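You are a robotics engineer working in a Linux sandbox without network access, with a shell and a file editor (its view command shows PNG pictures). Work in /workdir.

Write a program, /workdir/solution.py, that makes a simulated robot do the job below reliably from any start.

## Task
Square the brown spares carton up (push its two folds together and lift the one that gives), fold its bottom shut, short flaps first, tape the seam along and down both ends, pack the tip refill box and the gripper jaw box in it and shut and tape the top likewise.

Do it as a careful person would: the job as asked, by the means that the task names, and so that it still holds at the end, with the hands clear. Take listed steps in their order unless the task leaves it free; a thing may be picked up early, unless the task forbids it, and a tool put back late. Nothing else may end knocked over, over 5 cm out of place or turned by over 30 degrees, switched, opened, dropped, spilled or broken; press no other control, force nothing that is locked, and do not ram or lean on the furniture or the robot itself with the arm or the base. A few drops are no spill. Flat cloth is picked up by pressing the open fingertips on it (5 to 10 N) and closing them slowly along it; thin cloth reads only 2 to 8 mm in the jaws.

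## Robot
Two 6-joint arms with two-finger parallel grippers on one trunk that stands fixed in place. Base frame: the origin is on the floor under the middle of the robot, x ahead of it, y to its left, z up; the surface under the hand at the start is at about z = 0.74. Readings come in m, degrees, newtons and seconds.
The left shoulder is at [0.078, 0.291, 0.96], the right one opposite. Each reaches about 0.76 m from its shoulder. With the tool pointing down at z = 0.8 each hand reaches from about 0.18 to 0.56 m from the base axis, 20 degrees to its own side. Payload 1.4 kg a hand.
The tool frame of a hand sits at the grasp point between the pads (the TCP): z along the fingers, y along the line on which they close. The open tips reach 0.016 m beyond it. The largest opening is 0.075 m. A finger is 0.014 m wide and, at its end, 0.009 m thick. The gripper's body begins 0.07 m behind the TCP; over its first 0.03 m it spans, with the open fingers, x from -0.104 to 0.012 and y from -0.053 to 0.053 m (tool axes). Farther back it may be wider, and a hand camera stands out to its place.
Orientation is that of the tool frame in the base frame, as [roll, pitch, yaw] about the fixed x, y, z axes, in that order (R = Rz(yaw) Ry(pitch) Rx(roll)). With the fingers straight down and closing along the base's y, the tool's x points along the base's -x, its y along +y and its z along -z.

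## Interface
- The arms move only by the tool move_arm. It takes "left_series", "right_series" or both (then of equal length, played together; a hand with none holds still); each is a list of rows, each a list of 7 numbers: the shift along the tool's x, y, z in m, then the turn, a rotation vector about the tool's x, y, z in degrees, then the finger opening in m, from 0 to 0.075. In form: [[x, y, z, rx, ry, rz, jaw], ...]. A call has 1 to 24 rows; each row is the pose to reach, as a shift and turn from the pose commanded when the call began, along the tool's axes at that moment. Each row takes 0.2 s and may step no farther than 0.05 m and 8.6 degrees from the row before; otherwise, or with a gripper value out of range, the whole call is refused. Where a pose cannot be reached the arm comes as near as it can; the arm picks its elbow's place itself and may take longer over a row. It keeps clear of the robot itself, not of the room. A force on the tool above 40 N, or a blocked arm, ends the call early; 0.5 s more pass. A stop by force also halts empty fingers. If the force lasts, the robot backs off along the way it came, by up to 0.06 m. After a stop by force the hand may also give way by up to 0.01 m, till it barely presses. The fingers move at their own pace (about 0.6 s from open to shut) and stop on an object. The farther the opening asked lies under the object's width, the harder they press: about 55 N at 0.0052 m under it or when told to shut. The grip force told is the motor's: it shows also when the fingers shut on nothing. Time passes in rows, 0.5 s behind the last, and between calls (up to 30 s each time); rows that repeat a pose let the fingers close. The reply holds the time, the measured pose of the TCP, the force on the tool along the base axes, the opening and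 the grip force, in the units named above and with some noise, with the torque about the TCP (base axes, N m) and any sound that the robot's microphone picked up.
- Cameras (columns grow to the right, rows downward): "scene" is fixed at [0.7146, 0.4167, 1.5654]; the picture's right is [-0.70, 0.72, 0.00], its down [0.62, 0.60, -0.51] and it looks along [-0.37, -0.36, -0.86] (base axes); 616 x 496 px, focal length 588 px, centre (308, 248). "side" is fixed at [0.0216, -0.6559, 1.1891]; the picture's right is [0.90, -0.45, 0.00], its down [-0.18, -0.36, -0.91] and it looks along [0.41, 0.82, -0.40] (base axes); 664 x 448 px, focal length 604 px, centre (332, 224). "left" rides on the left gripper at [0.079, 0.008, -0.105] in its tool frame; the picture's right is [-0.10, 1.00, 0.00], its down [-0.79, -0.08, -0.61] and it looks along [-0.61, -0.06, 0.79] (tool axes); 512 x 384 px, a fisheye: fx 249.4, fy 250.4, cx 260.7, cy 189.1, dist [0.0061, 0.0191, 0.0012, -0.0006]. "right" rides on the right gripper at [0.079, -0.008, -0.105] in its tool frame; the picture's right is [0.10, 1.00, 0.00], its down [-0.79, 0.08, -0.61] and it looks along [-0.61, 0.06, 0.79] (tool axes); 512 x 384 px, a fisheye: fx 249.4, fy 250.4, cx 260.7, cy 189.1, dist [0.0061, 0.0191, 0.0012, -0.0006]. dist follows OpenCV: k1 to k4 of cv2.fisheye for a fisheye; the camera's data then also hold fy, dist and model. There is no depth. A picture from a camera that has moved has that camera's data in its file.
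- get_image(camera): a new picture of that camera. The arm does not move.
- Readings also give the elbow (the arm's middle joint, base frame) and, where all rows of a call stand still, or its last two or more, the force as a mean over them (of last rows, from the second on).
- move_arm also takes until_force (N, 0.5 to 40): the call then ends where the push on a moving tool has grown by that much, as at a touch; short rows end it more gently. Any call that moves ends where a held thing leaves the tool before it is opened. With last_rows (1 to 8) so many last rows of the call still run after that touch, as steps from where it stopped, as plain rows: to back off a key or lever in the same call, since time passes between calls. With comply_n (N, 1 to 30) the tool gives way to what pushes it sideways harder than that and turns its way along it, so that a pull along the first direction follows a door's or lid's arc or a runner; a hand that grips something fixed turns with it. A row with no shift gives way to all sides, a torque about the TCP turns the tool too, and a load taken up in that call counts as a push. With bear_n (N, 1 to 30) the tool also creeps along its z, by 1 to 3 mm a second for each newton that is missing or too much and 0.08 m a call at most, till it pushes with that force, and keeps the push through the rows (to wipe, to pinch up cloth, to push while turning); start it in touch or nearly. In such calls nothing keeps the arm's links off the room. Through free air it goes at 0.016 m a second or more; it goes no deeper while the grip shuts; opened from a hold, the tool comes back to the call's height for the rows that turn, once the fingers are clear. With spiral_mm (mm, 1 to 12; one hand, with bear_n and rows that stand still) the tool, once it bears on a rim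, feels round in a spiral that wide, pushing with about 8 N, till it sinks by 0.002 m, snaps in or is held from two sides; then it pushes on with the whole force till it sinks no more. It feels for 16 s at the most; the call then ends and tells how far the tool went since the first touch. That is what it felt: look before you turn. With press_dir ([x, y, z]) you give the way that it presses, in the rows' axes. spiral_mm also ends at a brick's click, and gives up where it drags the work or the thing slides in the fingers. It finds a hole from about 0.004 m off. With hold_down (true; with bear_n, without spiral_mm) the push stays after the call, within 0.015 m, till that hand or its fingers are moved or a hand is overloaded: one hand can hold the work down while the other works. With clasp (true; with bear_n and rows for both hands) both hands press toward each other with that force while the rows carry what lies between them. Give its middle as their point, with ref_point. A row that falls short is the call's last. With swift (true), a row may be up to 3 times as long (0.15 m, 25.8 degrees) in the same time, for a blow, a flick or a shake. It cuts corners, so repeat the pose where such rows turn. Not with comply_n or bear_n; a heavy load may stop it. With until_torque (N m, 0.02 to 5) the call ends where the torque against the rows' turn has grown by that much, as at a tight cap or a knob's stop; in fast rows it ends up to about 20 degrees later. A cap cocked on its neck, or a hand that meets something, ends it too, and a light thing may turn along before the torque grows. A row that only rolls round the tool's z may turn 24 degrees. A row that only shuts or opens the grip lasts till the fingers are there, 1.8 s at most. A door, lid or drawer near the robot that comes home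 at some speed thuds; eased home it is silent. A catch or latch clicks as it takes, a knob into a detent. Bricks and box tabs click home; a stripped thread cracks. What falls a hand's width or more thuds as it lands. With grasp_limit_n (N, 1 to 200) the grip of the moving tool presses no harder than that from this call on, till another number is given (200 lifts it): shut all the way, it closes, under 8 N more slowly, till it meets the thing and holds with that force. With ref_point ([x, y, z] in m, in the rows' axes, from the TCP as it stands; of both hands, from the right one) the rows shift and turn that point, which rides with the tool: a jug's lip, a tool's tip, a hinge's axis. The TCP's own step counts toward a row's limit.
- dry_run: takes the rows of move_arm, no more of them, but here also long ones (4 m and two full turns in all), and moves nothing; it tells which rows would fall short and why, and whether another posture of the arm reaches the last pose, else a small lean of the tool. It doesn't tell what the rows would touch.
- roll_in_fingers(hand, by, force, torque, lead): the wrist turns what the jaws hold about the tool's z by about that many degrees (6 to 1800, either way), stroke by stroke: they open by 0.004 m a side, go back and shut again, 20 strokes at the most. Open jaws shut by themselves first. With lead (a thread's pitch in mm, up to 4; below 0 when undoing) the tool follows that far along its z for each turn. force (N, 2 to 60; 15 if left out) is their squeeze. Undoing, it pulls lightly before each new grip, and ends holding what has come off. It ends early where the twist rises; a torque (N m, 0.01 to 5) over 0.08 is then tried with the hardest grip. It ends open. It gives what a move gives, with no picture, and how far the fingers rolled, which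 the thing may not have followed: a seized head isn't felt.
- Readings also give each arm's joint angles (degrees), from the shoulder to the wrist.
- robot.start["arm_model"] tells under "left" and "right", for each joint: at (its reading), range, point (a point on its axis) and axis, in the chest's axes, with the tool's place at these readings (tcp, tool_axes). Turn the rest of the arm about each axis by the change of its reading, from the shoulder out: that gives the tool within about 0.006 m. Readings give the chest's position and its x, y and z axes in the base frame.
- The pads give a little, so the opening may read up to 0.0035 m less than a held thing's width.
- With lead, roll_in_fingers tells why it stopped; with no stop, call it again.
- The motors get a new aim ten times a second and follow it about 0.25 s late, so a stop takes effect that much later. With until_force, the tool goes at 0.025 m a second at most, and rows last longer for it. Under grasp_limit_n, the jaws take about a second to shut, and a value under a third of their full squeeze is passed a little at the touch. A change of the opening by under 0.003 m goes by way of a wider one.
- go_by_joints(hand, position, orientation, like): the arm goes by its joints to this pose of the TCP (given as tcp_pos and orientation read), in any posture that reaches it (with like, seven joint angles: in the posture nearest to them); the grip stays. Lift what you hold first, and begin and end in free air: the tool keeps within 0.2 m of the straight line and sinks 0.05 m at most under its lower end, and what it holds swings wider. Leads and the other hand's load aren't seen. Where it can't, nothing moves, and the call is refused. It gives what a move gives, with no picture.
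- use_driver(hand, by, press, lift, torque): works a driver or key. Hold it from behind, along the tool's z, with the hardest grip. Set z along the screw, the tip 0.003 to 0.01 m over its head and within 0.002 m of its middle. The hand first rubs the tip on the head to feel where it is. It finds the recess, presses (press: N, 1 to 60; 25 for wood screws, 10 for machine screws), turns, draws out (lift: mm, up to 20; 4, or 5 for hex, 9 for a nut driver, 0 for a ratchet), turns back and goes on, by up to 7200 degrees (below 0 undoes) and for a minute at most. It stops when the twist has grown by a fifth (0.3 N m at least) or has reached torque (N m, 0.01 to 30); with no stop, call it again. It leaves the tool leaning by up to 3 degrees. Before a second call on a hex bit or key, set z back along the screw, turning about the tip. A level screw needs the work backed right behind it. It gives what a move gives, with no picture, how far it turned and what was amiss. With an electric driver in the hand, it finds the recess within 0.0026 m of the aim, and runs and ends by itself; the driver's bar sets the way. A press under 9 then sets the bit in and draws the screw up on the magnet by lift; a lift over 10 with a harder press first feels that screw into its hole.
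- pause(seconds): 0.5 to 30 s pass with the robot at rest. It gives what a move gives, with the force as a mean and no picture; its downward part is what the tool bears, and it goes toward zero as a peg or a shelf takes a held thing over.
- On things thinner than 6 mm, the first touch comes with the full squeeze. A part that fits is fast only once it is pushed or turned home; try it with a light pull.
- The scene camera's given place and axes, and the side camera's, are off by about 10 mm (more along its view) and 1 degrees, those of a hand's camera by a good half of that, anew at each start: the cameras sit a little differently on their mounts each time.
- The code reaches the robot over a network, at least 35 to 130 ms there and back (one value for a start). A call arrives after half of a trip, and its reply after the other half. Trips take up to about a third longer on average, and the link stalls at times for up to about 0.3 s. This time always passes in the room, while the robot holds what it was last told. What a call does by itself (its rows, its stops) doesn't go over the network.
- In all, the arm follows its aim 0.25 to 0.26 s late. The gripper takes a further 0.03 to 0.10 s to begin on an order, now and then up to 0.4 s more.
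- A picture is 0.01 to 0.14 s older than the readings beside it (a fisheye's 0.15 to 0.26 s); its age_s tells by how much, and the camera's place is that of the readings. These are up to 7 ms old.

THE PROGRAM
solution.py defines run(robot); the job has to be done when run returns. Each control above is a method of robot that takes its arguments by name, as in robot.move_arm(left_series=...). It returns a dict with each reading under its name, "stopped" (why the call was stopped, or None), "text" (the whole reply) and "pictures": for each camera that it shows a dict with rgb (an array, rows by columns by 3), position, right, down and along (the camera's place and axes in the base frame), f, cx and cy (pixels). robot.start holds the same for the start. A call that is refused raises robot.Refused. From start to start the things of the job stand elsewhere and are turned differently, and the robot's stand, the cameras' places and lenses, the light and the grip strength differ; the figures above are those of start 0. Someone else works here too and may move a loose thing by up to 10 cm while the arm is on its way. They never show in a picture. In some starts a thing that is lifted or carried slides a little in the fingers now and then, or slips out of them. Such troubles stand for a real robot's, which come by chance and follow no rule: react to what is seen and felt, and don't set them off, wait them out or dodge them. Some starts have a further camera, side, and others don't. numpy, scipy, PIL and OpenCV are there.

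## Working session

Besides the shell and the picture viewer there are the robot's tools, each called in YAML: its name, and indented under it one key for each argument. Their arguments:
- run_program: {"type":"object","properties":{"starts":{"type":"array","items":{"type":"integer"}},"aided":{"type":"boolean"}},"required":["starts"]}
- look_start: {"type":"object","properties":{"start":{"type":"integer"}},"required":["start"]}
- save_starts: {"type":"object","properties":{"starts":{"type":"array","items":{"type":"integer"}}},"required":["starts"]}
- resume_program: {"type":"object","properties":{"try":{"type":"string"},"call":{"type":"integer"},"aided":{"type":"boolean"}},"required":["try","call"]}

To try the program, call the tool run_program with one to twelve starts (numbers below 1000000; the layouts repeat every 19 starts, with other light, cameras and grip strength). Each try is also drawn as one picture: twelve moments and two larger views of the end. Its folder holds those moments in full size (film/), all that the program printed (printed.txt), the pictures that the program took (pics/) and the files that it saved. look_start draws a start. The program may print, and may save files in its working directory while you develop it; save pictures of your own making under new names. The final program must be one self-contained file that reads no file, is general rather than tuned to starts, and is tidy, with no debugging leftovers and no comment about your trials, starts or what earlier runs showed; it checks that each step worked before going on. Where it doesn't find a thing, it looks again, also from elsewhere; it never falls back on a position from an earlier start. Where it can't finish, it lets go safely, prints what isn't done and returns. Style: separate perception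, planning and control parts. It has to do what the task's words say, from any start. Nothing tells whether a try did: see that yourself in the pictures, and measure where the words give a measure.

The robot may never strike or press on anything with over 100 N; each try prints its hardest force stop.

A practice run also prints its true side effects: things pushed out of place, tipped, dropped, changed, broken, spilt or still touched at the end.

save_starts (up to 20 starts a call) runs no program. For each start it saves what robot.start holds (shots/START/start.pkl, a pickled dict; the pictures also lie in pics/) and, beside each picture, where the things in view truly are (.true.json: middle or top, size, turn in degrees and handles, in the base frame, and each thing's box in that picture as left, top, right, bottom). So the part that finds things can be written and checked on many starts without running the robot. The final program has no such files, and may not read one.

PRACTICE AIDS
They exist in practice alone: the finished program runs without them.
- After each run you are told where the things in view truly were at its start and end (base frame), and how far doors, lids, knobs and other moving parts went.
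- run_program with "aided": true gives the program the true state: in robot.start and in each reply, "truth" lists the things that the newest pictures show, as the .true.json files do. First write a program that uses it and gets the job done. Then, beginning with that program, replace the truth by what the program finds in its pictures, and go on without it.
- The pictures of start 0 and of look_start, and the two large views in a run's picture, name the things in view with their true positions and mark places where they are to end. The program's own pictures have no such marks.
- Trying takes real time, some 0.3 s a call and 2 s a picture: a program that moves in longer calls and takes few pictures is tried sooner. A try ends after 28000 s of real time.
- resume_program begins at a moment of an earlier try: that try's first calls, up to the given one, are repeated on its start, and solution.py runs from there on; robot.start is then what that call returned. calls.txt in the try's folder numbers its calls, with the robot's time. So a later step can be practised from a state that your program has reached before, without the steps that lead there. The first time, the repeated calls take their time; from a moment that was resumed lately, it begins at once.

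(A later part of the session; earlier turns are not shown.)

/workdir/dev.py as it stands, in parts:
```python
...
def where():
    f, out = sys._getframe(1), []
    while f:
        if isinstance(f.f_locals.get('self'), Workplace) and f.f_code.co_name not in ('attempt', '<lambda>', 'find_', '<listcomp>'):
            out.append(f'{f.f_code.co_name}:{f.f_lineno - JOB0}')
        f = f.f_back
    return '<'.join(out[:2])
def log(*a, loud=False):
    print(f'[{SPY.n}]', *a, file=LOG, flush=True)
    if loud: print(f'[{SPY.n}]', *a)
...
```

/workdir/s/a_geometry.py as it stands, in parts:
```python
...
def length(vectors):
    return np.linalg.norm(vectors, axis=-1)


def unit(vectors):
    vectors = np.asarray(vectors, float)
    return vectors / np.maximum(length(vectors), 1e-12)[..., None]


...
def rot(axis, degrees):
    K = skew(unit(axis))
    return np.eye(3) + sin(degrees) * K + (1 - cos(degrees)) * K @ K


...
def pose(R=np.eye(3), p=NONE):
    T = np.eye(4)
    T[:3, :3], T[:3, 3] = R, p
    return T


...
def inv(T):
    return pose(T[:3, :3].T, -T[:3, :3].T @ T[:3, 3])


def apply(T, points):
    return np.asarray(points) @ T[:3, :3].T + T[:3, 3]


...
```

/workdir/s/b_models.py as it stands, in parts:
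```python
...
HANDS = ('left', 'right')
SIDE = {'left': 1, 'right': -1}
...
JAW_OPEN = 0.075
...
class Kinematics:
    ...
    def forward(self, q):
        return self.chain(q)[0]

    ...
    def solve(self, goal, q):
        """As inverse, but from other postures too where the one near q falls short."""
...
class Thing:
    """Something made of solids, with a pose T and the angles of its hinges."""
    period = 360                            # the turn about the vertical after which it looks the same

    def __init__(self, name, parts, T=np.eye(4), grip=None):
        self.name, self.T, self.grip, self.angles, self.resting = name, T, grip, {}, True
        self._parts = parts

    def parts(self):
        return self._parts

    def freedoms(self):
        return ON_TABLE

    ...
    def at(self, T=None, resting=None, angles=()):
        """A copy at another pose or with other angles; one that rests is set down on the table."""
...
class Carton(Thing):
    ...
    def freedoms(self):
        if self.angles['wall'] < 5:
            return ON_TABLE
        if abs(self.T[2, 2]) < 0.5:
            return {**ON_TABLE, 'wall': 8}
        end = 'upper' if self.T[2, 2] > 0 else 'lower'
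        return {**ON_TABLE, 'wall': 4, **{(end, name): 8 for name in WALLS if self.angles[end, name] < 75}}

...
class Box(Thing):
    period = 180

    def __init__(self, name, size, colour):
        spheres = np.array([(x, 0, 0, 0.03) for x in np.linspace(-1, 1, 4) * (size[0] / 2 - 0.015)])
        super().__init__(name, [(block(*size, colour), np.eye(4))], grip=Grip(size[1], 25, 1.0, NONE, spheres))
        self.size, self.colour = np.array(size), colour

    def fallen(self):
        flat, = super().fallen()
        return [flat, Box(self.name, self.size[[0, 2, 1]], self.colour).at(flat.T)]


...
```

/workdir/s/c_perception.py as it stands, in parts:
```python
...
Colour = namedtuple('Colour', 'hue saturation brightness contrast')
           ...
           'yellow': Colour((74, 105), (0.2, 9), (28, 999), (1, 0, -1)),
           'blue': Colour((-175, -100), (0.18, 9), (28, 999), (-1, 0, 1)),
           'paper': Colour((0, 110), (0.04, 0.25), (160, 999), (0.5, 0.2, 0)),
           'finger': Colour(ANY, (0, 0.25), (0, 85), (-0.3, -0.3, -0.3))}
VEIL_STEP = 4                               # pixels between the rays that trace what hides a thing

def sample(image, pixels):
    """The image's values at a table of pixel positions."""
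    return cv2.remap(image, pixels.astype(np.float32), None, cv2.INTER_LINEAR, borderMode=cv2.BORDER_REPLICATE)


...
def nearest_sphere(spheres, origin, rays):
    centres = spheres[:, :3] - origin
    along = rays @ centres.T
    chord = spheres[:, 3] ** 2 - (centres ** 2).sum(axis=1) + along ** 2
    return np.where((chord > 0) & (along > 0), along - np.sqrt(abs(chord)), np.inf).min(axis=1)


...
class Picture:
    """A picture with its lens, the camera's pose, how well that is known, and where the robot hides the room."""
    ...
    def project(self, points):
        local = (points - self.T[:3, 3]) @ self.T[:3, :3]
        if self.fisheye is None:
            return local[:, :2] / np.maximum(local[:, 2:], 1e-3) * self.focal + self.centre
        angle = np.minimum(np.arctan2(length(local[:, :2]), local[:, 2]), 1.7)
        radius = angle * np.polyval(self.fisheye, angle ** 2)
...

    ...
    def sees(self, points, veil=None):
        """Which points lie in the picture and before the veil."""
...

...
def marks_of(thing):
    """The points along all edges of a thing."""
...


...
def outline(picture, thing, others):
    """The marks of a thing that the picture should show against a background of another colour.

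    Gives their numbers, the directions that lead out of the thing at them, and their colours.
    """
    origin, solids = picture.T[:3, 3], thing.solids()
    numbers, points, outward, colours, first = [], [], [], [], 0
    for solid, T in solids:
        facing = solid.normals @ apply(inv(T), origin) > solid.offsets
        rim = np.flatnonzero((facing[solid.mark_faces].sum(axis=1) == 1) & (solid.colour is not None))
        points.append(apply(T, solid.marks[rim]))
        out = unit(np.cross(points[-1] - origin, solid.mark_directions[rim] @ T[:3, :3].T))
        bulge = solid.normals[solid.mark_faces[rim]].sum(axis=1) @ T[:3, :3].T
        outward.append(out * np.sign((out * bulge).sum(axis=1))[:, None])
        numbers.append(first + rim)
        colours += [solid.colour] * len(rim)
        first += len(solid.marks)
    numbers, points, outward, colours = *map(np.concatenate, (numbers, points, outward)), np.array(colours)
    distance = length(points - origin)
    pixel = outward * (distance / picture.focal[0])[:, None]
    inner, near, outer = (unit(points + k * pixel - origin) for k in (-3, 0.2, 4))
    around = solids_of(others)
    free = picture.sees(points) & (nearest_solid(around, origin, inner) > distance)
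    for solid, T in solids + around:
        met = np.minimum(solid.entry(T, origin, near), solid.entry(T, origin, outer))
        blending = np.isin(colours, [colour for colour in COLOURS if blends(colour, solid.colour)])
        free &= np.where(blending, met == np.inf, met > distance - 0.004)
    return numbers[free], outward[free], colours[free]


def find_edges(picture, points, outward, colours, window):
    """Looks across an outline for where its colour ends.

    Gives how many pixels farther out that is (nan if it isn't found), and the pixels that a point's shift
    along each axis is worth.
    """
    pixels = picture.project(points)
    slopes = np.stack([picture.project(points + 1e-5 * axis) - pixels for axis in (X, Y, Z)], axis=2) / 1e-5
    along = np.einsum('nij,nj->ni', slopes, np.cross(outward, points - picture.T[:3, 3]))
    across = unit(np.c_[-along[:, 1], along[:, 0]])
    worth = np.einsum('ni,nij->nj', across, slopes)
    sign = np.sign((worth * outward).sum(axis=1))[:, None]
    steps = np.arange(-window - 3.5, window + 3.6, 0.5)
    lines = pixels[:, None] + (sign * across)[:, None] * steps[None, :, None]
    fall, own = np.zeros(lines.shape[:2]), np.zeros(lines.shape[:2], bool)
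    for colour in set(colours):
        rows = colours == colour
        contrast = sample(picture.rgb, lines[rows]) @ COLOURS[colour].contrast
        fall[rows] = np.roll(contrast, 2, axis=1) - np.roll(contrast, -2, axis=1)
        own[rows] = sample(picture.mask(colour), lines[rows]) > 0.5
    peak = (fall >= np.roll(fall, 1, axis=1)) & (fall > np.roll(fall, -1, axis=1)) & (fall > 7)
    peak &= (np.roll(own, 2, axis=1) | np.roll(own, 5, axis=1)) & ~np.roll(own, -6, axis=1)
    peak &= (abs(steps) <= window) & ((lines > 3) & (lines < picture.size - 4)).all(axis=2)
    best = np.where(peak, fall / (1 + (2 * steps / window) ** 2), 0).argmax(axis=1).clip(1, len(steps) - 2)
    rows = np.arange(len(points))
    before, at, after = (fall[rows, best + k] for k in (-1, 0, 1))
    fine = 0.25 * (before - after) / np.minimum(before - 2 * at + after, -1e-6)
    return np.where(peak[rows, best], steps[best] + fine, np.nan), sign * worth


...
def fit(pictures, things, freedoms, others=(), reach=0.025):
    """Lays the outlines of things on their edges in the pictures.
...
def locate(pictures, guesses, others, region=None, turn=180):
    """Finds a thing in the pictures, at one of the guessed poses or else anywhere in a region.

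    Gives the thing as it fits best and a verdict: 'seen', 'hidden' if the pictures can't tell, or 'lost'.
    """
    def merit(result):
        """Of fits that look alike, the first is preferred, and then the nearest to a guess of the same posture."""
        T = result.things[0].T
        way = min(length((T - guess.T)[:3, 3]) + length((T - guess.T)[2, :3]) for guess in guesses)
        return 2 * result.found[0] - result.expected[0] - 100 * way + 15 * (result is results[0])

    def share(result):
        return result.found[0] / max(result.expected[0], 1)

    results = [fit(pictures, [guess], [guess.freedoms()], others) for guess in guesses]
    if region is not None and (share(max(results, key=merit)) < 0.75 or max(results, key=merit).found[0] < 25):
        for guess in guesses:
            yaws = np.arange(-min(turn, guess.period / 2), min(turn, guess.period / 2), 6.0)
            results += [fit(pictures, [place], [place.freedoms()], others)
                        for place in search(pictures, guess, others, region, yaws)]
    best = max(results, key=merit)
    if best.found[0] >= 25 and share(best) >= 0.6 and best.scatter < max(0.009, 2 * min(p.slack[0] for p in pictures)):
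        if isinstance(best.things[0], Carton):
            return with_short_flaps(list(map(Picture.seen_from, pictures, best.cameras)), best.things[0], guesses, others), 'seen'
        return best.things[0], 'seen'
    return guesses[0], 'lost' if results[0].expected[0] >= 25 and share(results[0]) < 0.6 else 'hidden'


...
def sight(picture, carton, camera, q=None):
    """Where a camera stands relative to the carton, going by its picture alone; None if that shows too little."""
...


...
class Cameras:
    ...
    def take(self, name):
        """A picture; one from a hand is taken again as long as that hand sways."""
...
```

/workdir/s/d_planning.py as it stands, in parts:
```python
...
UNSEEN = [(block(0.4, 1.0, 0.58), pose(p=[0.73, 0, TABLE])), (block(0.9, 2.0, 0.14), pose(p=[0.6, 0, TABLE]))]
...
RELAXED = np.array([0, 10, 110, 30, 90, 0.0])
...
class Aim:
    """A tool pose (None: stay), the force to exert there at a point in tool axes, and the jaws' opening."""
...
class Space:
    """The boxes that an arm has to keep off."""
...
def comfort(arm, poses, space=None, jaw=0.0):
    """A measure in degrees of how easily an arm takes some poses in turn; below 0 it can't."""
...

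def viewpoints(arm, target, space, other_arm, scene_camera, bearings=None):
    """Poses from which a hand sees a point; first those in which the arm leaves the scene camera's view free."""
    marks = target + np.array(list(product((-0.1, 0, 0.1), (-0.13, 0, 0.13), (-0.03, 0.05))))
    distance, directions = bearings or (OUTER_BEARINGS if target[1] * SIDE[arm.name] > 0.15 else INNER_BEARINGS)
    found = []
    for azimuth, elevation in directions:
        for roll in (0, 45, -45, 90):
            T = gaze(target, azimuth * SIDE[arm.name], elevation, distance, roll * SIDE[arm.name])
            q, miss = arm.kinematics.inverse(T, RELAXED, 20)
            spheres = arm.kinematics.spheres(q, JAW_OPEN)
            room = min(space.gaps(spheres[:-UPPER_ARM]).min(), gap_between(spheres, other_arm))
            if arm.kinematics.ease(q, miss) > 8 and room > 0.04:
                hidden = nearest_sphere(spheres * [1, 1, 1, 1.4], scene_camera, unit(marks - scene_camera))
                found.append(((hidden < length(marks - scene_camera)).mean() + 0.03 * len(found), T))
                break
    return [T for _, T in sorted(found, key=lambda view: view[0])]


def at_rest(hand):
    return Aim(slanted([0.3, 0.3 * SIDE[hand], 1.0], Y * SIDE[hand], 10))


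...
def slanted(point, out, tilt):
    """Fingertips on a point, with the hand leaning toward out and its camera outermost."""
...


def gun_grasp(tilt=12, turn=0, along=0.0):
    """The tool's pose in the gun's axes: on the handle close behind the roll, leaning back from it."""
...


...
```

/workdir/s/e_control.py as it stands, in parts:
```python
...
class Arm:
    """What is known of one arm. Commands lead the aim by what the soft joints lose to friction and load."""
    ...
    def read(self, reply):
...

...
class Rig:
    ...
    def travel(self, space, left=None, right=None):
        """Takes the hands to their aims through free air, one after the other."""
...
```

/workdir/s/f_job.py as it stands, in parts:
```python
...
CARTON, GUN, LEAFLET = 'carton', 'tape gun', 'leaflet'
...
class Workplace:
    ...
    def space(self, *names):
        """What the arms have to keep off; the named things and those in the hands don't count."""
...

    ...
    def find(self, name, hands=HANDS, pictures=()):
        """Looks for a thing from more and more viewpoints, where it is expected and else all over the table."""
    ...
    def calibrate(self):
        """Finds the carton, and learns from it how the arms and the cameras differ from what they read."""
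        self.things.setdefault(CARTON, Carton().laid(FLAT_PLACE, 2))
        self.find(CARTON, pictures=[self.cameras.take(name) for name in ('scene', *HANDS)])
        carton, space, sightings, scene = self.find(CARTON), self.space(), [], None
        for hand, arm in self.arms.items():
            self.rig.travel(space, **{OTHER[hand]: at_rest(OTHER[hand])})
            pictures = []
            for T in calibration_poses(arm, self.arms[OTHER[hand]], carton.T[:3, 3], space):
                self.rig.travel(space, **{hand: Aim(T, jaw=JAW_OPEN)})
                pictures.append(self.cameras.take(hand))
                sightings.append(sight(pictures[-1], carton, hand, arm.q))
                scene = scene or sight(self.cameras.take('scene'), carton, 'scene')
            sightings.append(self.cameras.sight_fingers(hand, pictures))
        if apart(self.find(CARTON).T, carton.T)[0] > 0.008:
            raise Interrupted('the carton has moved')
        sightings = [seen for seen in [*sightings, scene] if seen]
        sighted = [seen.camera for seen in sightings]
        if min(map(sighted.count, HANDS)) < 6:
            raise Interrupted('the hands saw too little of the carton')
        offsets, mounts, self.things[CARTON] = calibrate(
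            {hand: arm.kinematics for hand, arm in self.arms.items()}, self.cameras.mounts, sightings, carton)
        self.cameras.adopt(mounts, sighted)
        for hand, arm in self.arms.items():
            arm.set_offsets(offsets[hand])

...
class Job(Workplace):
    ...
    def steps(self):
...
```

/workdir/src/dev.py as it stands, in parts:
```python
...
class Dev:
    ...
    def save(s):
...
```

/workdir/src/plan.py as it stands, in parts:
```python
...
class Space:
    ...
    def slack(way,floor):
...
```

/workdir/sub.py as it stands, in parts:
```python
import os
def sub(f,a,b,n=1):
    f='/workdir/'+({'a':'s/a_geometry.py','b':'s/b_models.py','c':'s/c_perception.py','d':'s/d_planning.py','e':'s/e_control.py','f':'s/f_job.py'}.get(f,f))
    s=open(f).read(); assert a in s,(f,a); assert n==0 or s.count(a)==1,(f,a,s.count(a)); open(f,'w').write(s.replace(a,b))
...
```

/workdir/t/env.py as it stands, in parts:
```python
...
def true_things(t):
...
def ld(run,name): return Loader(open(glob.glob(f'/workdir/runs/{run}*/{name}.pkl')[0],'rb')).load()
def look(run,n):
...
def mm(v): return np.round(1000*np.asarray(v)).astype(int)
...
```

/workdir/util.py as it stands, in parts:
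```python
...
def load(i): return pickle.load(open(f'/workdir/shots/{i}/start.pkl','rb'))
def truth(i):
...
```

```bash
cd /workdir; export OMP_NUM_THREADS=1; cat > tmp/q.py <<'E'
exec(open('t/env.py').read())
for run,ns in (('062_start8',[450]),('064_start8',[98,115]),('065_start7',[706]),('065_start9',[726,758]),('066_start7',[91])):
    try: M=ld(run,'moves')
    except Exception as e: M=[]
    L=open(f'runs/{run}/log.txt').read().split('\n')
    for n in ns:
        print(run,n)
        for m in [m for m in M if m['n']<=n and m['h']=='right'][-2:]:
            T=K['right'].forward(m['q']); G=T@inv(gun_grasp()); print('   ',m['n'],m['w'],m['load'],m['rows'],'tcp',mm(T[:3,3]),'roller',mm(G[:3,3]),'z',G[:3,2])
        for l in L:
            k=re.match(r'\[(\d+)\] L(\d+) .*(tape gun|box)',l)
            if k and int(k[1])>n:
                D=ld(run,f'look{int(k[2]):03d}'); print('   ',l[:110], {k:v for k,v in D['truth'].get('blue tape gun',{}).items() if k in('centre','yaw','tilt','handles')}); break
E
python3 tmp/q.py
```

```text
062_start8 450
    449 pick:141<tape:545 tape gun 3 tcp [ 352 -412  815] roller [ 334 -603  815] z [-0. -0.  1.]
    450 tape:546<close_end:461 tape gun 21 tcp [ 584 -246 1026] roller [ 565 -341  861] z [-0.7 -0.6  0.4]
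    [459] L47 find:62 tape gun seen 272/298 s2.6 6s [ 451 -394  769] y-45 err [ 6 -6  0] 1.1 {'centre': [0.58, -0.298, 0.769], 'yaw': -126.0, 'tilt': 0, 'handles': [[0.621, -0.212, 0.769]]}
064_start8 98
    97 pick:152<shift:197 tape gun 3 tcp [ 355 -399  831] roller [ 339 -576  903] z [-0.1  0.4  0.9]
    98 go:134<put:172 tape gun 5 tcp [ 347 -401  833] roller [ 334 -578  907] z [-0.1  0.4  0.9]
    [105] L11 find:65 tape gun seen 145/164 s3.8 1s [ 329 -586  769] y-3 err [  9 -10   0] 1.5 {'centre': [0.375, -0.428, 0.769], 'yaw': -84.0, 'tilt': 0, 'handles': [[0.349, -0.336, 0.769]]}
064_start8 115
    114 pick:152<shift:197 tape gun 3 tcp [ 356 -393  824] roller [ 340 -585  829] z [-0.  0.  1.]
    115 go:134<put:172 tape gun 3 tcp [ 357 -399  824] roller [ 344 -591  830] z [-0.  0.  1.]
    [123] L13 find:65 tape gun seen 146/172 s3.7 1s [ 318 -575  769] y-5 err [  8 -10   0] 1.4 {'centre': [0.37, -0.419, 0.769], 'yaw': -87.0, 'tilt': 0, 'handles': [[0.348, -0.327, 0.769]]}
065_start7 706
    705 tape:608<close_end:479 tape gun 15 tcp [ 393   -4 1107] roller [386  -5 915] z [-0.6 -0.8  0. ]
    706 go:142<put:180 tape gun 25 tcp [ 264 -233  831] roller [ 254 -425  831] z [-0. -0.  1.]
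    [727] L70 find:69 tape gun lost 9s [ 254 -425  769] y-1 err [ -20 -137    0] 18.4 {'centre': [0.36, -0.161, 0.769], 'yaw': -101.0, 'tilt': 0, 'handles': [[0.36, -0.065, 0.769]]}
065_start9 726
    725 pick:160<take_gun:565 tape gun 3 tcp [ 264 -300  815] roller [ 256 -492  814] z [-0. -0.  1.]
    726 go:142<tape:571 tape gun 25 tcp [ 351 -259  914] roller [ 299 -429  840] z [-0.3 -0.3  0.9]
    [733] L73 find:69 tape gun seen 142/168 s3.4 10s [ 222 -492  769] y-5 err [-1 -4  0] 0.1 {'centre': [0.257, -0.342, 0.769], 'yaw': -88.0, 'tilt': 0, 'handles': [[0.236, -0.249, 0.769]]}
065_start9 758
    757 pick:160<take_gun:565 tape gun 3 tcp [ 249 -323  817] roller [ 224 -513  819] z [ 0. -0.  1.]
    758 go:142<tape:571 tape gun 24 tcp [ 341 -408  901] roller [ 309 -597  908] z [-0.1  0.   1. ]
    [765] L77 find:69 tape gun seen 149/190 s3.7 12s [ 182 -503  769] y-21 err [-6 -6  0] 0.2 {'centre': [0.26, -0.37, 0.769], 'yaw': -104.0, 'tilt': 0, 'handles': [[0.266, -0.275, 0.769]]}
066_start7 91
    [100] L9 find:69 gripper jaw box seen 78/119 s2.6 8s [ 430 -316  758] y-90 err [ 7 -1  0] 0.7 {'centre': [0.28, -0.279, 0.769], 'yaw': -82.0, 'tilt': 0, 'handles': [[0.25, -0.189, 0.769]]}
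```

```bash
cd /workdir; export OMP_NUM_THREADS=1; cp -r s s_bak12
python3 - <<'E'
from sub import *
sub('d','''def viewpoints(arm,''','''def hiding(spheres, camera, marks):
    """The share of some marks that an arm's spheres hide from a camera."""
    return (nearest_sphere(spheres * [1, 1, 1, 1.4], camera, unit(marks - camera)) < length(marks - camera)).mean()


def viewpoints(arm,''')
sub('d','''                hidden = nearest_sphere(spheres * [1, 1, 1, 1.4], scene_camera, unit(marks - scene_camera))
                found.append(((hidden < length(marks - scene_camera)).mean() + 0.03 * len(found), T))
''','''                found.append((hiding(spheres, scene_camera, marks) + 0.03 * len(found), T))
''')
sub('d','''def at_rest(hand):
    return Aim(slanted([0.3, 0.3 * SIDE[hand], 1.0], Y * SIDE[hand], 10))
''','''def at_rest(hand, ahead=0.3, aside=0.3):
    return Aim(slanted([ahead, aside * SIDE[hand], 1.0], Y * SIDE[hand], 10))


def out_of_sight(arm, camera, thing, space):
    """The rest at which an arm hides the least of a thing from a camera."""
    def cost(aim):
        spheres = arm.kinematics.spheres(arm.kinematics.solve(aim.T, RELAXED)[0], JAW_OPEN)
        return hiding(spheres, camera, marks_of(thing)) + (comfort(arm, [aim.T], space) < 8)

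    return min((at_rest(arm.name, *place) for place in product((0.3, 0.4, 0.2), (0.3, 0.42, 0.55))), key=cost)
''')
sub('f','''        carton, space, sightings, scene = self.find(CARTON), self.space(), [], None
''','''        carton, space, sightings = self.find(CARTON), self.space(), []
        scene_camera = self.cameras.mounts['scene'][:3, 3]
        self.rig.travel(space, *(out_of_sight(arm, scene_camera, carton, space) for arm in self.arms.values()))
        scene = sight(self.cameras.take('scene'), carton, 'scene')
''')
E
cat > tmp/q.py <<'E'
exec(open('t/env.py').read())
for n in range(19):
    S=load(n); t=true_things(truth(n)); arms={h:Arm(h,S) for h in HANDS}; cam=np.array(S['pictures']['scene']['position']); out=[]
    for h,a in arms.items():
        aim=out_of_sight(a,cam,t['carton'],Space(UNSEEN)); f=lambda T: hiding(a.kinematics.spheres(a.kinematics.solve(T,RELAXED)[0],.075),cam,marks_of(t['carton']))
        out.append(f"{h} {mm(aim.T[:2,3])} {f(at_rest(h).T):.2f}->{f(aim.T):.2f}")
    print(n,mm(cam),out)
E
python3 tmp/q.py
```

```text
0 [ 715  417 1565] ['left [300 302] 0.00->0.00', 'right [ 300 -302] 0.00->0.00']
1 [ 774  647 1512] ['left [300 302] 0.00->0.00', 'right [ 300 -302] 0.00->0.00']
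2 [-129  432 1565] ['left [300 552] 0.47->0.00', 'right [ 300 -302] 0.00->0.00']
3 [ -36 -438 1574] ['left [300 302] 0.00->0.00', 'right [ 400 -552] 0.47->0.00']
4 [-215 -750 1790] ['left [300 302] 0.00->0.00', 'right [ 400 -552] 0.84->0.21']
5 [   96 -1033  1531] ['left [300 302] 0.00->0.00', 'right [ 400 -302] 0.06->0.04']
6 [-304 -638 1822] ['left [300 302] 0.00->0.00', 'right [ 400 -552] 0.61->0.00']
7 [ 225 -484 1613] ['left [300 302] 0.00->0.00', 'right [ 300 -422] 0.67->0.00']
8 [ 546  749 1544] ['left [300 302] 0.00->0.00', 'right [ 300 -302] 0.00->0.00']
9 [ 575  815 1366] ['left [300 302] 0.00->0.00', 'right [ 300 -302] 0.00->0.00']
10 [ 623  546 1473] ['left [300 302] 0.00->0.00', 'right [ 300 -302] 0.00->0.00']Traceback (most recent call last):
  File "/workdir/tmp/q.py", line 5, in <module>
    aim=out_of_sight(a,cam,t['carton'],Space(UNSEEN)); f=lambda T: hiding(a.kinematics.spheres(a.kinematics.solve(T,RELAXED)[0],.075),cam,marks_of(t['carton']))
                           ~^^^^^^^^^^
KeyError: 'carton'
```

```bash
cd /workdir; export OMP_NUM_THREADS=1; cat > tmp/q2.py <<'E'
exec(open('t/env.py').read())
D=look('067_start21',10); t=D['true']
np.set_printoptions(precision=2)
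for p in [p for p in D['P'] if p.sees(t.T[None,:3,3]+[0,0,.02])[0]][:5]:
    a,b=p.project(apply(t.T,np.array([[0.02,-0.06,0],[0.02,0.06,0]])))
    n=int(length(b-a)); L=np.linspace(a,b,n)[None]
    print('sat',np.round(100*sample(p.saturation,L)[0]*np.where((sample(p.hue,L)[0]<-100),1,-1)).astype(int))
    print('B-R',np.round(sample(p.rgb,L)[0]@[-1,0,1]).astype(int))
E
python3 tmp/q2.py
```

```text
sat [ -1  -2  -2   2   2   2   1  -2   2   2   5  12  19 -14  -5  -6  -7  -7  -7  -7  -6  -5  -6  20  43  42  19  -6  -5  -7  -7]
B-R [  2   3   3   4   4   3   2   2   3   4   9  19  30  23  -2 -19 -21 -22 -24 -24 -22 -15   7  43  72  68  36   4  -9 -12 -15]
sat [ 1  2  2  2  4 10 22 38 45 31 12 -3 -4 -5 -6 -6 -6 -6 -6 -6 -6 -6 -6 -4 -3 -9 27 52 61 44 22 -7 -4 -5 -5 -3 -4 -8  8  5  2  2  2  2  2  2  2  2  2  2  2  2]
B-R [  2   2   3   3   6  16  33  54  65  54  26   1 -10 -12 -12 -14 -17 -18 -18 -18 -17 -16 -16 -13  -2  20  52  77  82  65  37  11  -5 -11 -10  -4   4   9   9   6   3   3   3   3   3   3   3
   3   3   3   3   3]
sat [ 6 -6 -4 -3 -4 -3 -6 18 28 22 10 -3 -4 -6 -6 -6 -7 -6]
B-R [  8   8   3  -6 -10  -6  11  31  43  36  17   1  -8 -11 -13 -14 -14 -12]
sat [  1   2   2   2   2   3   6  16  33  52  55  34  12  -3  -4  -6  -6  -6  -6  -5  -6  -6  -6  -6  -6  -6  -6  -6  -6  -5  -4 -10  28  54  69  62  39  17  -5  -4  -4  -4  -3  -5   8   6   3
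   2   2   2   2   2   2   1   1   1   1   2   2   2   2   2   2   2]
B-R [  2   2   2   3   3   3   7  19  39  60  65  50  23   0 -11 -13 -12 -11 -11 -13 -15 -15 -16 -16 -16 -15 -14 -15 -16 -13  -3  19  49  74  86  79  56  28   6  -5  -9  -7  -1   5   8   6   4
   3   2   2   2   2   2   2   2   2   2   2   3   3   3   3   3   2]
sat [  1   1   1   1   0   1   1   2   4  10  22  38  48  35  15  -4  -4  -5  -6  -6  -5  -6  -6  -6  -6  -6  -6  -6  -6  -5  -3 -10  32  60  71  56  31  12  -4  -5  -6  -5  -3  -5   9   9   5
   2   1   2   2   2   2   2   2   1   1]
B-R [  2   2   2   1   1   1   1   3   7  15  33  53  64  55  30   5  -8 -12 -12 -12 -14 -17 -18 -18 -18 -17 -16 -16 -17 -14  -2  23  56  82  90  75  49  21   1 -10 -13 -11  -4   5  11  10   6
   3   2   2   3   3   3   3   2   2   2]
```

```bash
cd /workdir; export OMP_NUM_THREADS=1; cat > t/boxes.py <<'E'
exec(open('t/env.py').read())
cases=[]
for f in sorted(glob.glob('runs/06[567]*/log.txt')):
    k=0
    for l in open(f):
        m=re.match(r'\[\d+\] L(\d+) (\S+) (gripper jaw box|tip refill box) (\w+)',l)
        if m and 'err' in l and (m[3][0]==sys.argv[1]): k+=1; cases+=[(f.split('/')[1],int(m[1]),m[2])]*(k<=3)
src=open('s/c_perception.py').read()
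def variant(v):
    s=src
    if 'o' in v: s=s.replace("best = np.where(peak, fall / (1 + (2 * steps / window) ** 2), 0)","best = np.where(peak, np.where(np.isin(colours, ['blue','yellow'])[:, None], steps + 99, fall / (1 + (2 * steps / window) ** 2)), 0)")
    if 's' in v: s=s.replace("Colour((-175, -100), (0.18, 9)","Colour((-175, -100), (0.13, 9)")
    if 'b' in v: s=s.replace("& (solid.colour is not None))","& (solid.colour is not None) & ~((solid.colour=='blue') & (solid.mark_faces==4).any(axis=1) & (abs(solid.mark_directions[:,0])>.9)))")
    exec(s,globals())
R={v:[] for v in sys.argv[2].split(',')}
for run,n,w in cases[::int(sys.argv[3])]:
    variant('-'); D=look(run,n); t=D['true']; line=f'{run} L{n} {w[:4]}'
    for v in R:
        variant(v); P=[Picture.__new__(Picture) for p in D['P']]
        for a,b in zip(P,D['P']): a.__dict__.update(b.__dict__); a._masks={}
        out=[]
        for dy,da in ((0,0),(.012,5),(-.012,-5)):
            g=t.at(t.T@pose(rot(Z,da),[dy/2,dy,0])); r=fit(P,[g],[g.freedoms()],D['others']); e=(inv(t.T)@r.things[0].T)
            out.append((1000*e[1,3],r.found[0]/max(1,r.expected[0]),r.expected[0],1000*r.scatter))
        out=np.array(out); R[v].append(out)
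        line+=f" |{v} "+' '.join(f'{o[0]:.0f}' for o in out)+f' sh{out[:,1].min():.2f} n{out[0,2]:.0f}'
    if any(np.ptp(R[v][-1][:,0])>4 or R[v][-1][:,1].min()<.65 for v in R) and out[0,2]>20: print(line,flush=True)
for v in R:
    A=np.array(R[v]); A=A[A[:,0,2]>20]; print(v,len(A),'unstable',(np.ptp(A[:,:,0],axis=1)>4).sum(),'gross',(abs(A[:,:,0])>9).mean().round(2),'share<.6',(A[:,:,1]<.6).mean().round(2),'rms',np.sqrt((A[:,:,0]**2).mean()).round(1),'share',A[:,:,1].mean().round(2))
E
time python3 t/boxes.py g -,o,os,obs 2 2>&1 | tail -40
```

```text
065_start11 L7 find |- 11 12 -7 sh0.25 n238 |o 11 12 12 sh0.70 n238 |os 11 11 11 sh0.86 n238 |obs 12 12 10 sh0.67 n160
066_start11 L7 find |- 11 11 -7 sh0.26 n238 |o 11 11 11 sh0.74 n238 |os 10 10 10 sh0.84 n238 |obs 11 11 -9 sh0.35 n160
066_start15 L52 conf |- 22 22 -24 sh0.31 n94 |o 22 22 -24 sh0.31 n94 |os 22 22 -24 sh0.33 n94 |obs 22 22 -24 sh0.25 n78
066_start17 L7 find |- 8 8 1 sh0.27 n194 |o 8 8 8 sh0.75 n194 |os 8 8 8 sh0.76 n192 |obs 9 9 8 sh0.85 n138
066_start2 L7 find |- -18 37 -17 sh0.28 n88 |o -17 -18 -17 sh0.60 n88 |os -17 -20 -17 sh0.60 n88 |obs -4 -4 -4 sh0.80 n61
066_start2 L47 find |- 2 2 2 sh0.60 n104 |o 2 2 2 sh0.60 n104 |os 2 2 2 sh0.60 n104 |obs 3 3 2 sh0.85 n72
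066_start7 L7 find |- -10 -10 -10 sh0.63 n235 |o -10 -10 -10 sh0.70 n239 |os -10 -10 -10 sh0.80 n239 |obs -10 -10 -10 sh0.90 n174
066_start7 L9 find |- -5 -5 -5 sh0.62 n120 |o -5 -5 -5 sh0.62 n120 |os -5 -5 -8 sh0.59 n120 |obs -8 -8 -8 sh0.85 n82
067_start20 L7 find |- -5 -5 -5 sh0.62 n200 |o -5 -5 -5 sh0.62 n201 |os -3 -3 -3 sh0.72 n201 |obs -5 -5 -5 sh0.84 n139
067_start20 L11 find |- 17 17 -31 sh0.38 n52 |o 17 17 -31 sh0.38 n52 |os 17 17 -31 sh0.37 n52 |obs 17 17 17 sh1.00 n52
067_start21 L8 find |- -7 -7 -11 sh0.42 n215 |o -7 -5 -11 sh0.42 n215 |os -2 2 -2 sh0.50 n214 |obs 3 3 3 sh0.69 n154
067_start34 L7 find |- -18 21 -18 sh0.30 n203 |o -18 20 -18 sh0.42 n203 |os -18 -15 -18 sh0.85 n203 |obs -18 24 -18 sh0.42 n130
067_start35 L7 find |- 1 2 -2 sh0.61 n222 |o 1 2 1 sh0.65 n222 |os 5 5 5 sh0.76 n222 |obs 4 4 4 sh0.85 n160
- 41 unstable 7 gross 0.23 share<.6 0.11 rms 9.1 share 0.81
o 41 unstable 4 gross 0.23 share<.6 0.06 rms 8.7 share 0.83
os 41 unstable 3 gross 0.22 share<.6 0.06 rms 8.5 share 0.86
obs 41 unstable 3 gross 0.21 share<.6 0.02 rms 8.1 share 0.92
real	3m11.813s
user	2m58.567s
sys	0m7.533s
```

```bash
cd /workdir; export OMP_NUM_THREADS=1; diff -q s s_bak12; python3 - <<'E'
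from sub import *
sub('c',"Colour((-175, -100), (0.18, 9)","Colour((-175, -100), (0.13, 9)")
sub('c',"""    best = np.where(peak, fall / (1 + (2 * steps / window) ** 2), 0).argmax(axis=1).clip(1, len(steps) - 2)
""","""    merit = np.where(np.isin(colours, LABELLED)[:, None], steps - steps[0], fall / (1 + (2 * steps / window) ** 2))
    best = np.where(peak, merit, 0).argmax(axis=1).clip(1, len(steps) - 2)
""")
sub('c',"""VEIL_STEP = 4 ""","""LABELLED = ['yellow', 'blue']               # labels put edges within these colours, so the outermost edge counts
VEIL_STEP = 4 """)
sub('c',"""    if best.found[0] >= 25 and share(best) >= 0.6 and best.scatter < max(0.009, 2 * min(p.slack[0] for p in pictures)):
""","""    enough = guesses[0].plainness
    if best.found[0] >= 25 and share(best) >= enough and best.scatter < max(0.009, 2 * min(p.slack[0] for p in pictures)):
""")
sub('c',"share(results[0]) < 0.6 else","share(results[0]) < enough else")
sub('b',"""after which it looks the same
""","""after which it looks the same
    plainness = 0.6                         # the share of its outline that shows at the least
""")
sub('b',"""    period = 180
""","""    period, plainness = 180, 0.5
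""")
E
sed -i 's/t=true_things(truth(n)); arms/t=true_things(truth(n)); t.setdefault("carton",Carton().laid(FLAT_PLACE,2)); arms/' tmp/q.py; python3 tmp/q.py | tail -8
```

```text
Files s/d_planning.py and s_bak12/d_planning.py differ
Files s/f_job.py and s_bak12/f_job.py differ
11 [  77 -422 1674] ['left [300 302] 0.00->0.00', 'right [ 400 -552] 0.47->0.00']
12 [ -266 -1098  2015] ['left [300 302] 0.00->0.00', 'right [ 400 -552] 0.63->0.46']
13 [ 452 -557 1645] ['left [300 302] 0.00->0.00', 'right [ 300 -552] 0.34->0.00']
14 [  65 -395 1608] ['left [300 302] 0.00->0.00', 'right [ 300 -422] 0.27->0.00']
15 [ 552  938 1832] ['left [300 552] 0.20->0.00', 'right [ 300 -302] 0.00->0.00']
16 [ 190  766 1932] ['left [300 552] 0.65->0.00', 'right [ 300 -302] 0.00->0.00']
17 [ 743 -641 1464] ['left [300 302] 0.00->0.00', 'right [ 300 -302] 0.00->0.00']
18 [ 491 -696 1519] ['left [300 302] 0.00->0.00', 'right [ 300 -552] 0.02->0.00']
```

```bash
cd /workdir; export OMP_NUM_THREADS=1; python3 - <<'E'
from sub import *
sub('d',"product((0.3, 0.4, 0.2), (0.3, 0.42, 0.55))), key=cost)","product((0.3, 0.42, 0.2), (0.3, 0.42, 0.55, 0.68))), key=cost)")
E
python3 tmp/q.py | awk '{print}' | grep -v "0.00->0.00', 'right \[ 300 -302\] 0.00"; cat t/mock.py | head -70
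```

```text
2 [-129  432 1565] ['left [300 552] 0.47->0.00', 'right [ 300 -302] 0.00->0.00']
3 [ -36 -438 1574] ['left [300 302] 0.00->0.00', 'right [ 300 -682] 0.47->0.00']
4 [-215 -750 1790] ['left [300 302] 0.00->0.00', 'right [ 300 -682] 0.84->0.00']
5 [   96 -1033  1531] ['left [300 302] 0.00->0.00', 'right [ 420 -302] 0.06->0.05']
6 [-304 -638 1822] ['left [300 302] 0.00->0.00', 'right [ 300 -682] 0.61->0.00']
7 [ 225 -484 1613] ['left [300 302] 0.00->0.00', 'right [ 300 -422] 0.67->0.00']
11 [  77 -422 1674] ['left [300 302] 0.00->0.00', 'right [ 300 -682] 0.47->0.00']
12 [ -266 -1098  2015] ['left [300 302] 0.00->0.00', 'right [ 300 -682] 0.63->0.09']
13 [ 452 -557 1645] ['left [300 302] 0.00->0.00', 'right [ 300 -552] 0.34->0.00']
14 [  65 -395 1608] ['left [300 302] 0.00->0.00', 'right [ 300 -422] 0.27->0.00']
15 [ 552  938 1832] ['left [300 552] 0.20->0.00', 'right [ 300 -302] 0.00->0.00']
16 [ 190  766 1932] ['left [300 552] 0.65->0.00', 'right [ 300 -302] 0.00->0.00']
18 [ 491 -696 1519] ['left [300 302] 0.00->0.00', 'right [ 300 -552] 0.02->0.00']
exec(open('/workdir/t/env.py').read())
FOUND=pickle.load(open('/workdir/tmp/found.pkl','rb'))
LOW=[]; EX=np.r_[np.zeros(26),np.full(25,0.003),np.zeros(4),0,0,0,0,-0.005,0.012,0.02,0,0.03,0.03,0.02,np.full(7,0.035),0.045,np.full(5,0.03)]
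class Mock:
    class Refused(Exception): pass
    def __init__(s,i):
        s.start=load(i); s.cur=dict(s.start); s.n=0; s.job=None; s.notes={}; s.pics=0
        s.cmd={h:pose(Rotation.from_euler('xyz',s.start[h+'_orientation'],degrees=True).as_matrix(),s.start[h+'_tcp_pos']) for h in K}
    def note(s,kind,val):
        f=sys._getframe(1); names=[]
        while f:
            if f.f_code.co_filename.endswith('f_job.py') and f.f_code.co_name not in('attempt','run','<lambda>'): names.append(f'{f.f_code.co_name}:{f.f_lineno}')
            f=f.f_back
        k=('<'.join(names[:2]),kind); s.notes[k]=min(s.notes.get(k,9e9),val)
    def move_arm(s,**kw):
        s.cur=dict(s.cur,pictures={},stopped=None,text=''); s.n+=1
        track={h:[(np.array(s.cur[h+'_joint angles'])[JOINTS],s.cur[h+'_grip_width'])] for h in K}
        for h in K:
            rows=kw.get(h+'_series')
            if not rows: continue
            q=track[h][0][0]; P=np.eye(4)
            for r in rows:
                D=twist(np.array(r[:6])); d,a=apart(P,D); P=D
                assert d<=0.05 and a<=8.6
                q,e=K[h].inverse(s.cmd[h]@D,q); track[h].append((q,r[6]))
                if e>2e-3: s.note(h+' unreachable',-1000*e)
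            s.cmd[h]=T=s.cmd[h]@D; w=r[6]; arm=s.job.arms[h]
            if w==0 and 'grasp_limit_n' in kw: w=min((t for t in s.job.others() if t.grip),key=lambda t:length(t.corners().mean(0)-T[:3,3])).grip.width
            elif arm.load: w=arm.load.grip.width
            s.cur.update({h+'_tcp_pos':list(T[:3,3]),h+'_orientation':list(Rotation.from_matrix(T[:3,:3]).as_euler('xyz',degrees=True)),h+'_joint angles':list(np.insert(q,2,0)),h+'_grip_width':w})
            e=K[h].inverse(arm.aim,arm.q_aim)[1]
            if e>2e-3: s.note(h+' aim unreachable',-1000*e)
        held=[a.load.name for a in s.job.arms.values() if a.load]; caller=sys._getframe(3).f_code.co_name
        spaces={t.name:Space(t.solids()) for t in s.job.things.values() if t.name not in held and t.name not in s.job.packed and not(t.grip and t.T[2,3]>0.7 and length((t.T-s.job.carton.T)[:2,3])<0.06) and (t.name!='carton' and t.name not in s.job.doubts or caller=='travel')}
        for i in range(1,max(map(len,track.values()))):
            S={}
            for h in K:
                q,w=track[h][min(i,len(track[h])-1)]; arm=s.job.arms[h]; S[h]=K[h].spheres(q,w)
                if arm.load: S[h]=np.vstack([placed_spheres(K[h].forward(q)@inv(arm.load.grasp),arm.load.grip.spheres),S[h]])
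                if len(track[h])>1:
                    for n,sp in spaces.items():
                        g=sp.gaps(S[h][:-UPPER_ARM])
                        if g[:-5].min()<0.008: s.note(h+' near '+n,1000*g[:-5].min())
                    g=Space([]).gaps(S[h][:-UPPER_ARM])[:4].min()
                    if g<0.015: s.note(h+' near stand',1000*g)
            if caller!='travel' and not s.job.unseen and sys._getframe(3).f_code.co_name not in('pick','put','release','pack','drag') and sys._getframe(4).f_code.co_name not in('pick','put','release','pack','drag') and not held:
                for h in K: LOW.append((sys._getframe(3).f_code.co_name,S[h][S[h][:,2]-S[h][:,3]<0.812]))
            g=gap_between(*[V[-79:]+np.c_[np.zeros((79,3)),EX] for V in S.values()])+0.035
            if g<0.012: s.note("arms",1000*g)
        s.cur['t']+=0.5+0.2*(max(map(len,track.values()))-1); return s.cur
    def go_by_joints(s,**k): raise s.Refused
    def pause(s,seconds): s.cur['t']+=seconds; return s.cur
class Cams:
    def __init__(s,r): s.r=r; s.mounts={'left':0,'right':0,'scene':camera_pose(r.start['pictures']['scene'])}
    def take(s,n): s.r.pics+=1
def layout(i):
    T=true_things(truth(i))
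    for n,t in(('carton',Carton()),('leaflet',leaflet()),('tape gun',tape_gun()),(REFILLS,Box(REFILLS,(0.135,0.052,0.042),'yellow')),(JAWS,Box(JAWS,(0.125,0.05,0.036),'blue'))):
        if n not in T:
            if FOUND[i,n][0,3]<2: T[n]=t.at(FOUND[i,n])
            else: print('no',n)
    return T
def seen_grasp(p,m,t,g): return g
def taped_shares(*a): return np.ones(3)
def shows_inside(*a): return True
def locate(pictures,guesses,*a): return guesses[0],'seen'
_route=route
def route(*a,**k):
    r=_route(*a,**k)
    if r[0]>0.005: M.note('route lack '+a[0].name,-1000*r[0])
```

```bash
cd /workdir; export OMP_NUM_THREADS=1; cat > tmp/q.py <<'E'
exec(open('t/env.py').read())
ims=[]
def crop(p,pt,size):
    c=p.project(np.array([pt]))[0]; im=cv2.getRectSubPix(np.clip(p.rgb*1.3,0,255).astype(np.uint8),(size,size),(float(c[0]),float(c[1]))); return cv2.resize(im,(400,400),interpolation=cv2.INTER_CUBIC)
D=look('067_start35',40); c=D['truth']['blue tape gun']['centre']
print([int(p.sees(np.array([c]))[0]) for p in D['P']])
for p in D['P']:
    if p.sees(np.array([c]))[0]: ims.append(crop(p,c,170))
D=look('067_start33',69); c=D['truth']['blue tape gun']['centre']
ims=ims[:4]+[crop(p,c,200) for p in D['P']]
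D=look('067_start21',7); ims.append(crop(D['P'][2],[.33,-.479,.77],260))
while len(ims)%4: ims.append(ims[0]*0)
Image.fromarray(np.vstack([np.hstack(ims[i:i+4]) for i in range(0,len(ims),4)])).save('tmp/a.png')
E
python3 tmp/q.py; ls runs/067_start35/film
```

```text
[0, 0, 0, 1, 0, 1, 1, 0, 0, 1, 1, 0]
00_0s.png
01_45s.png
02_90s.png
03_166s.png
04_259s.png
05_334s.png
06_429s.png
07_520s.png
08_613s.png
09_688s.png
10_732s.png
11_808s.png
```

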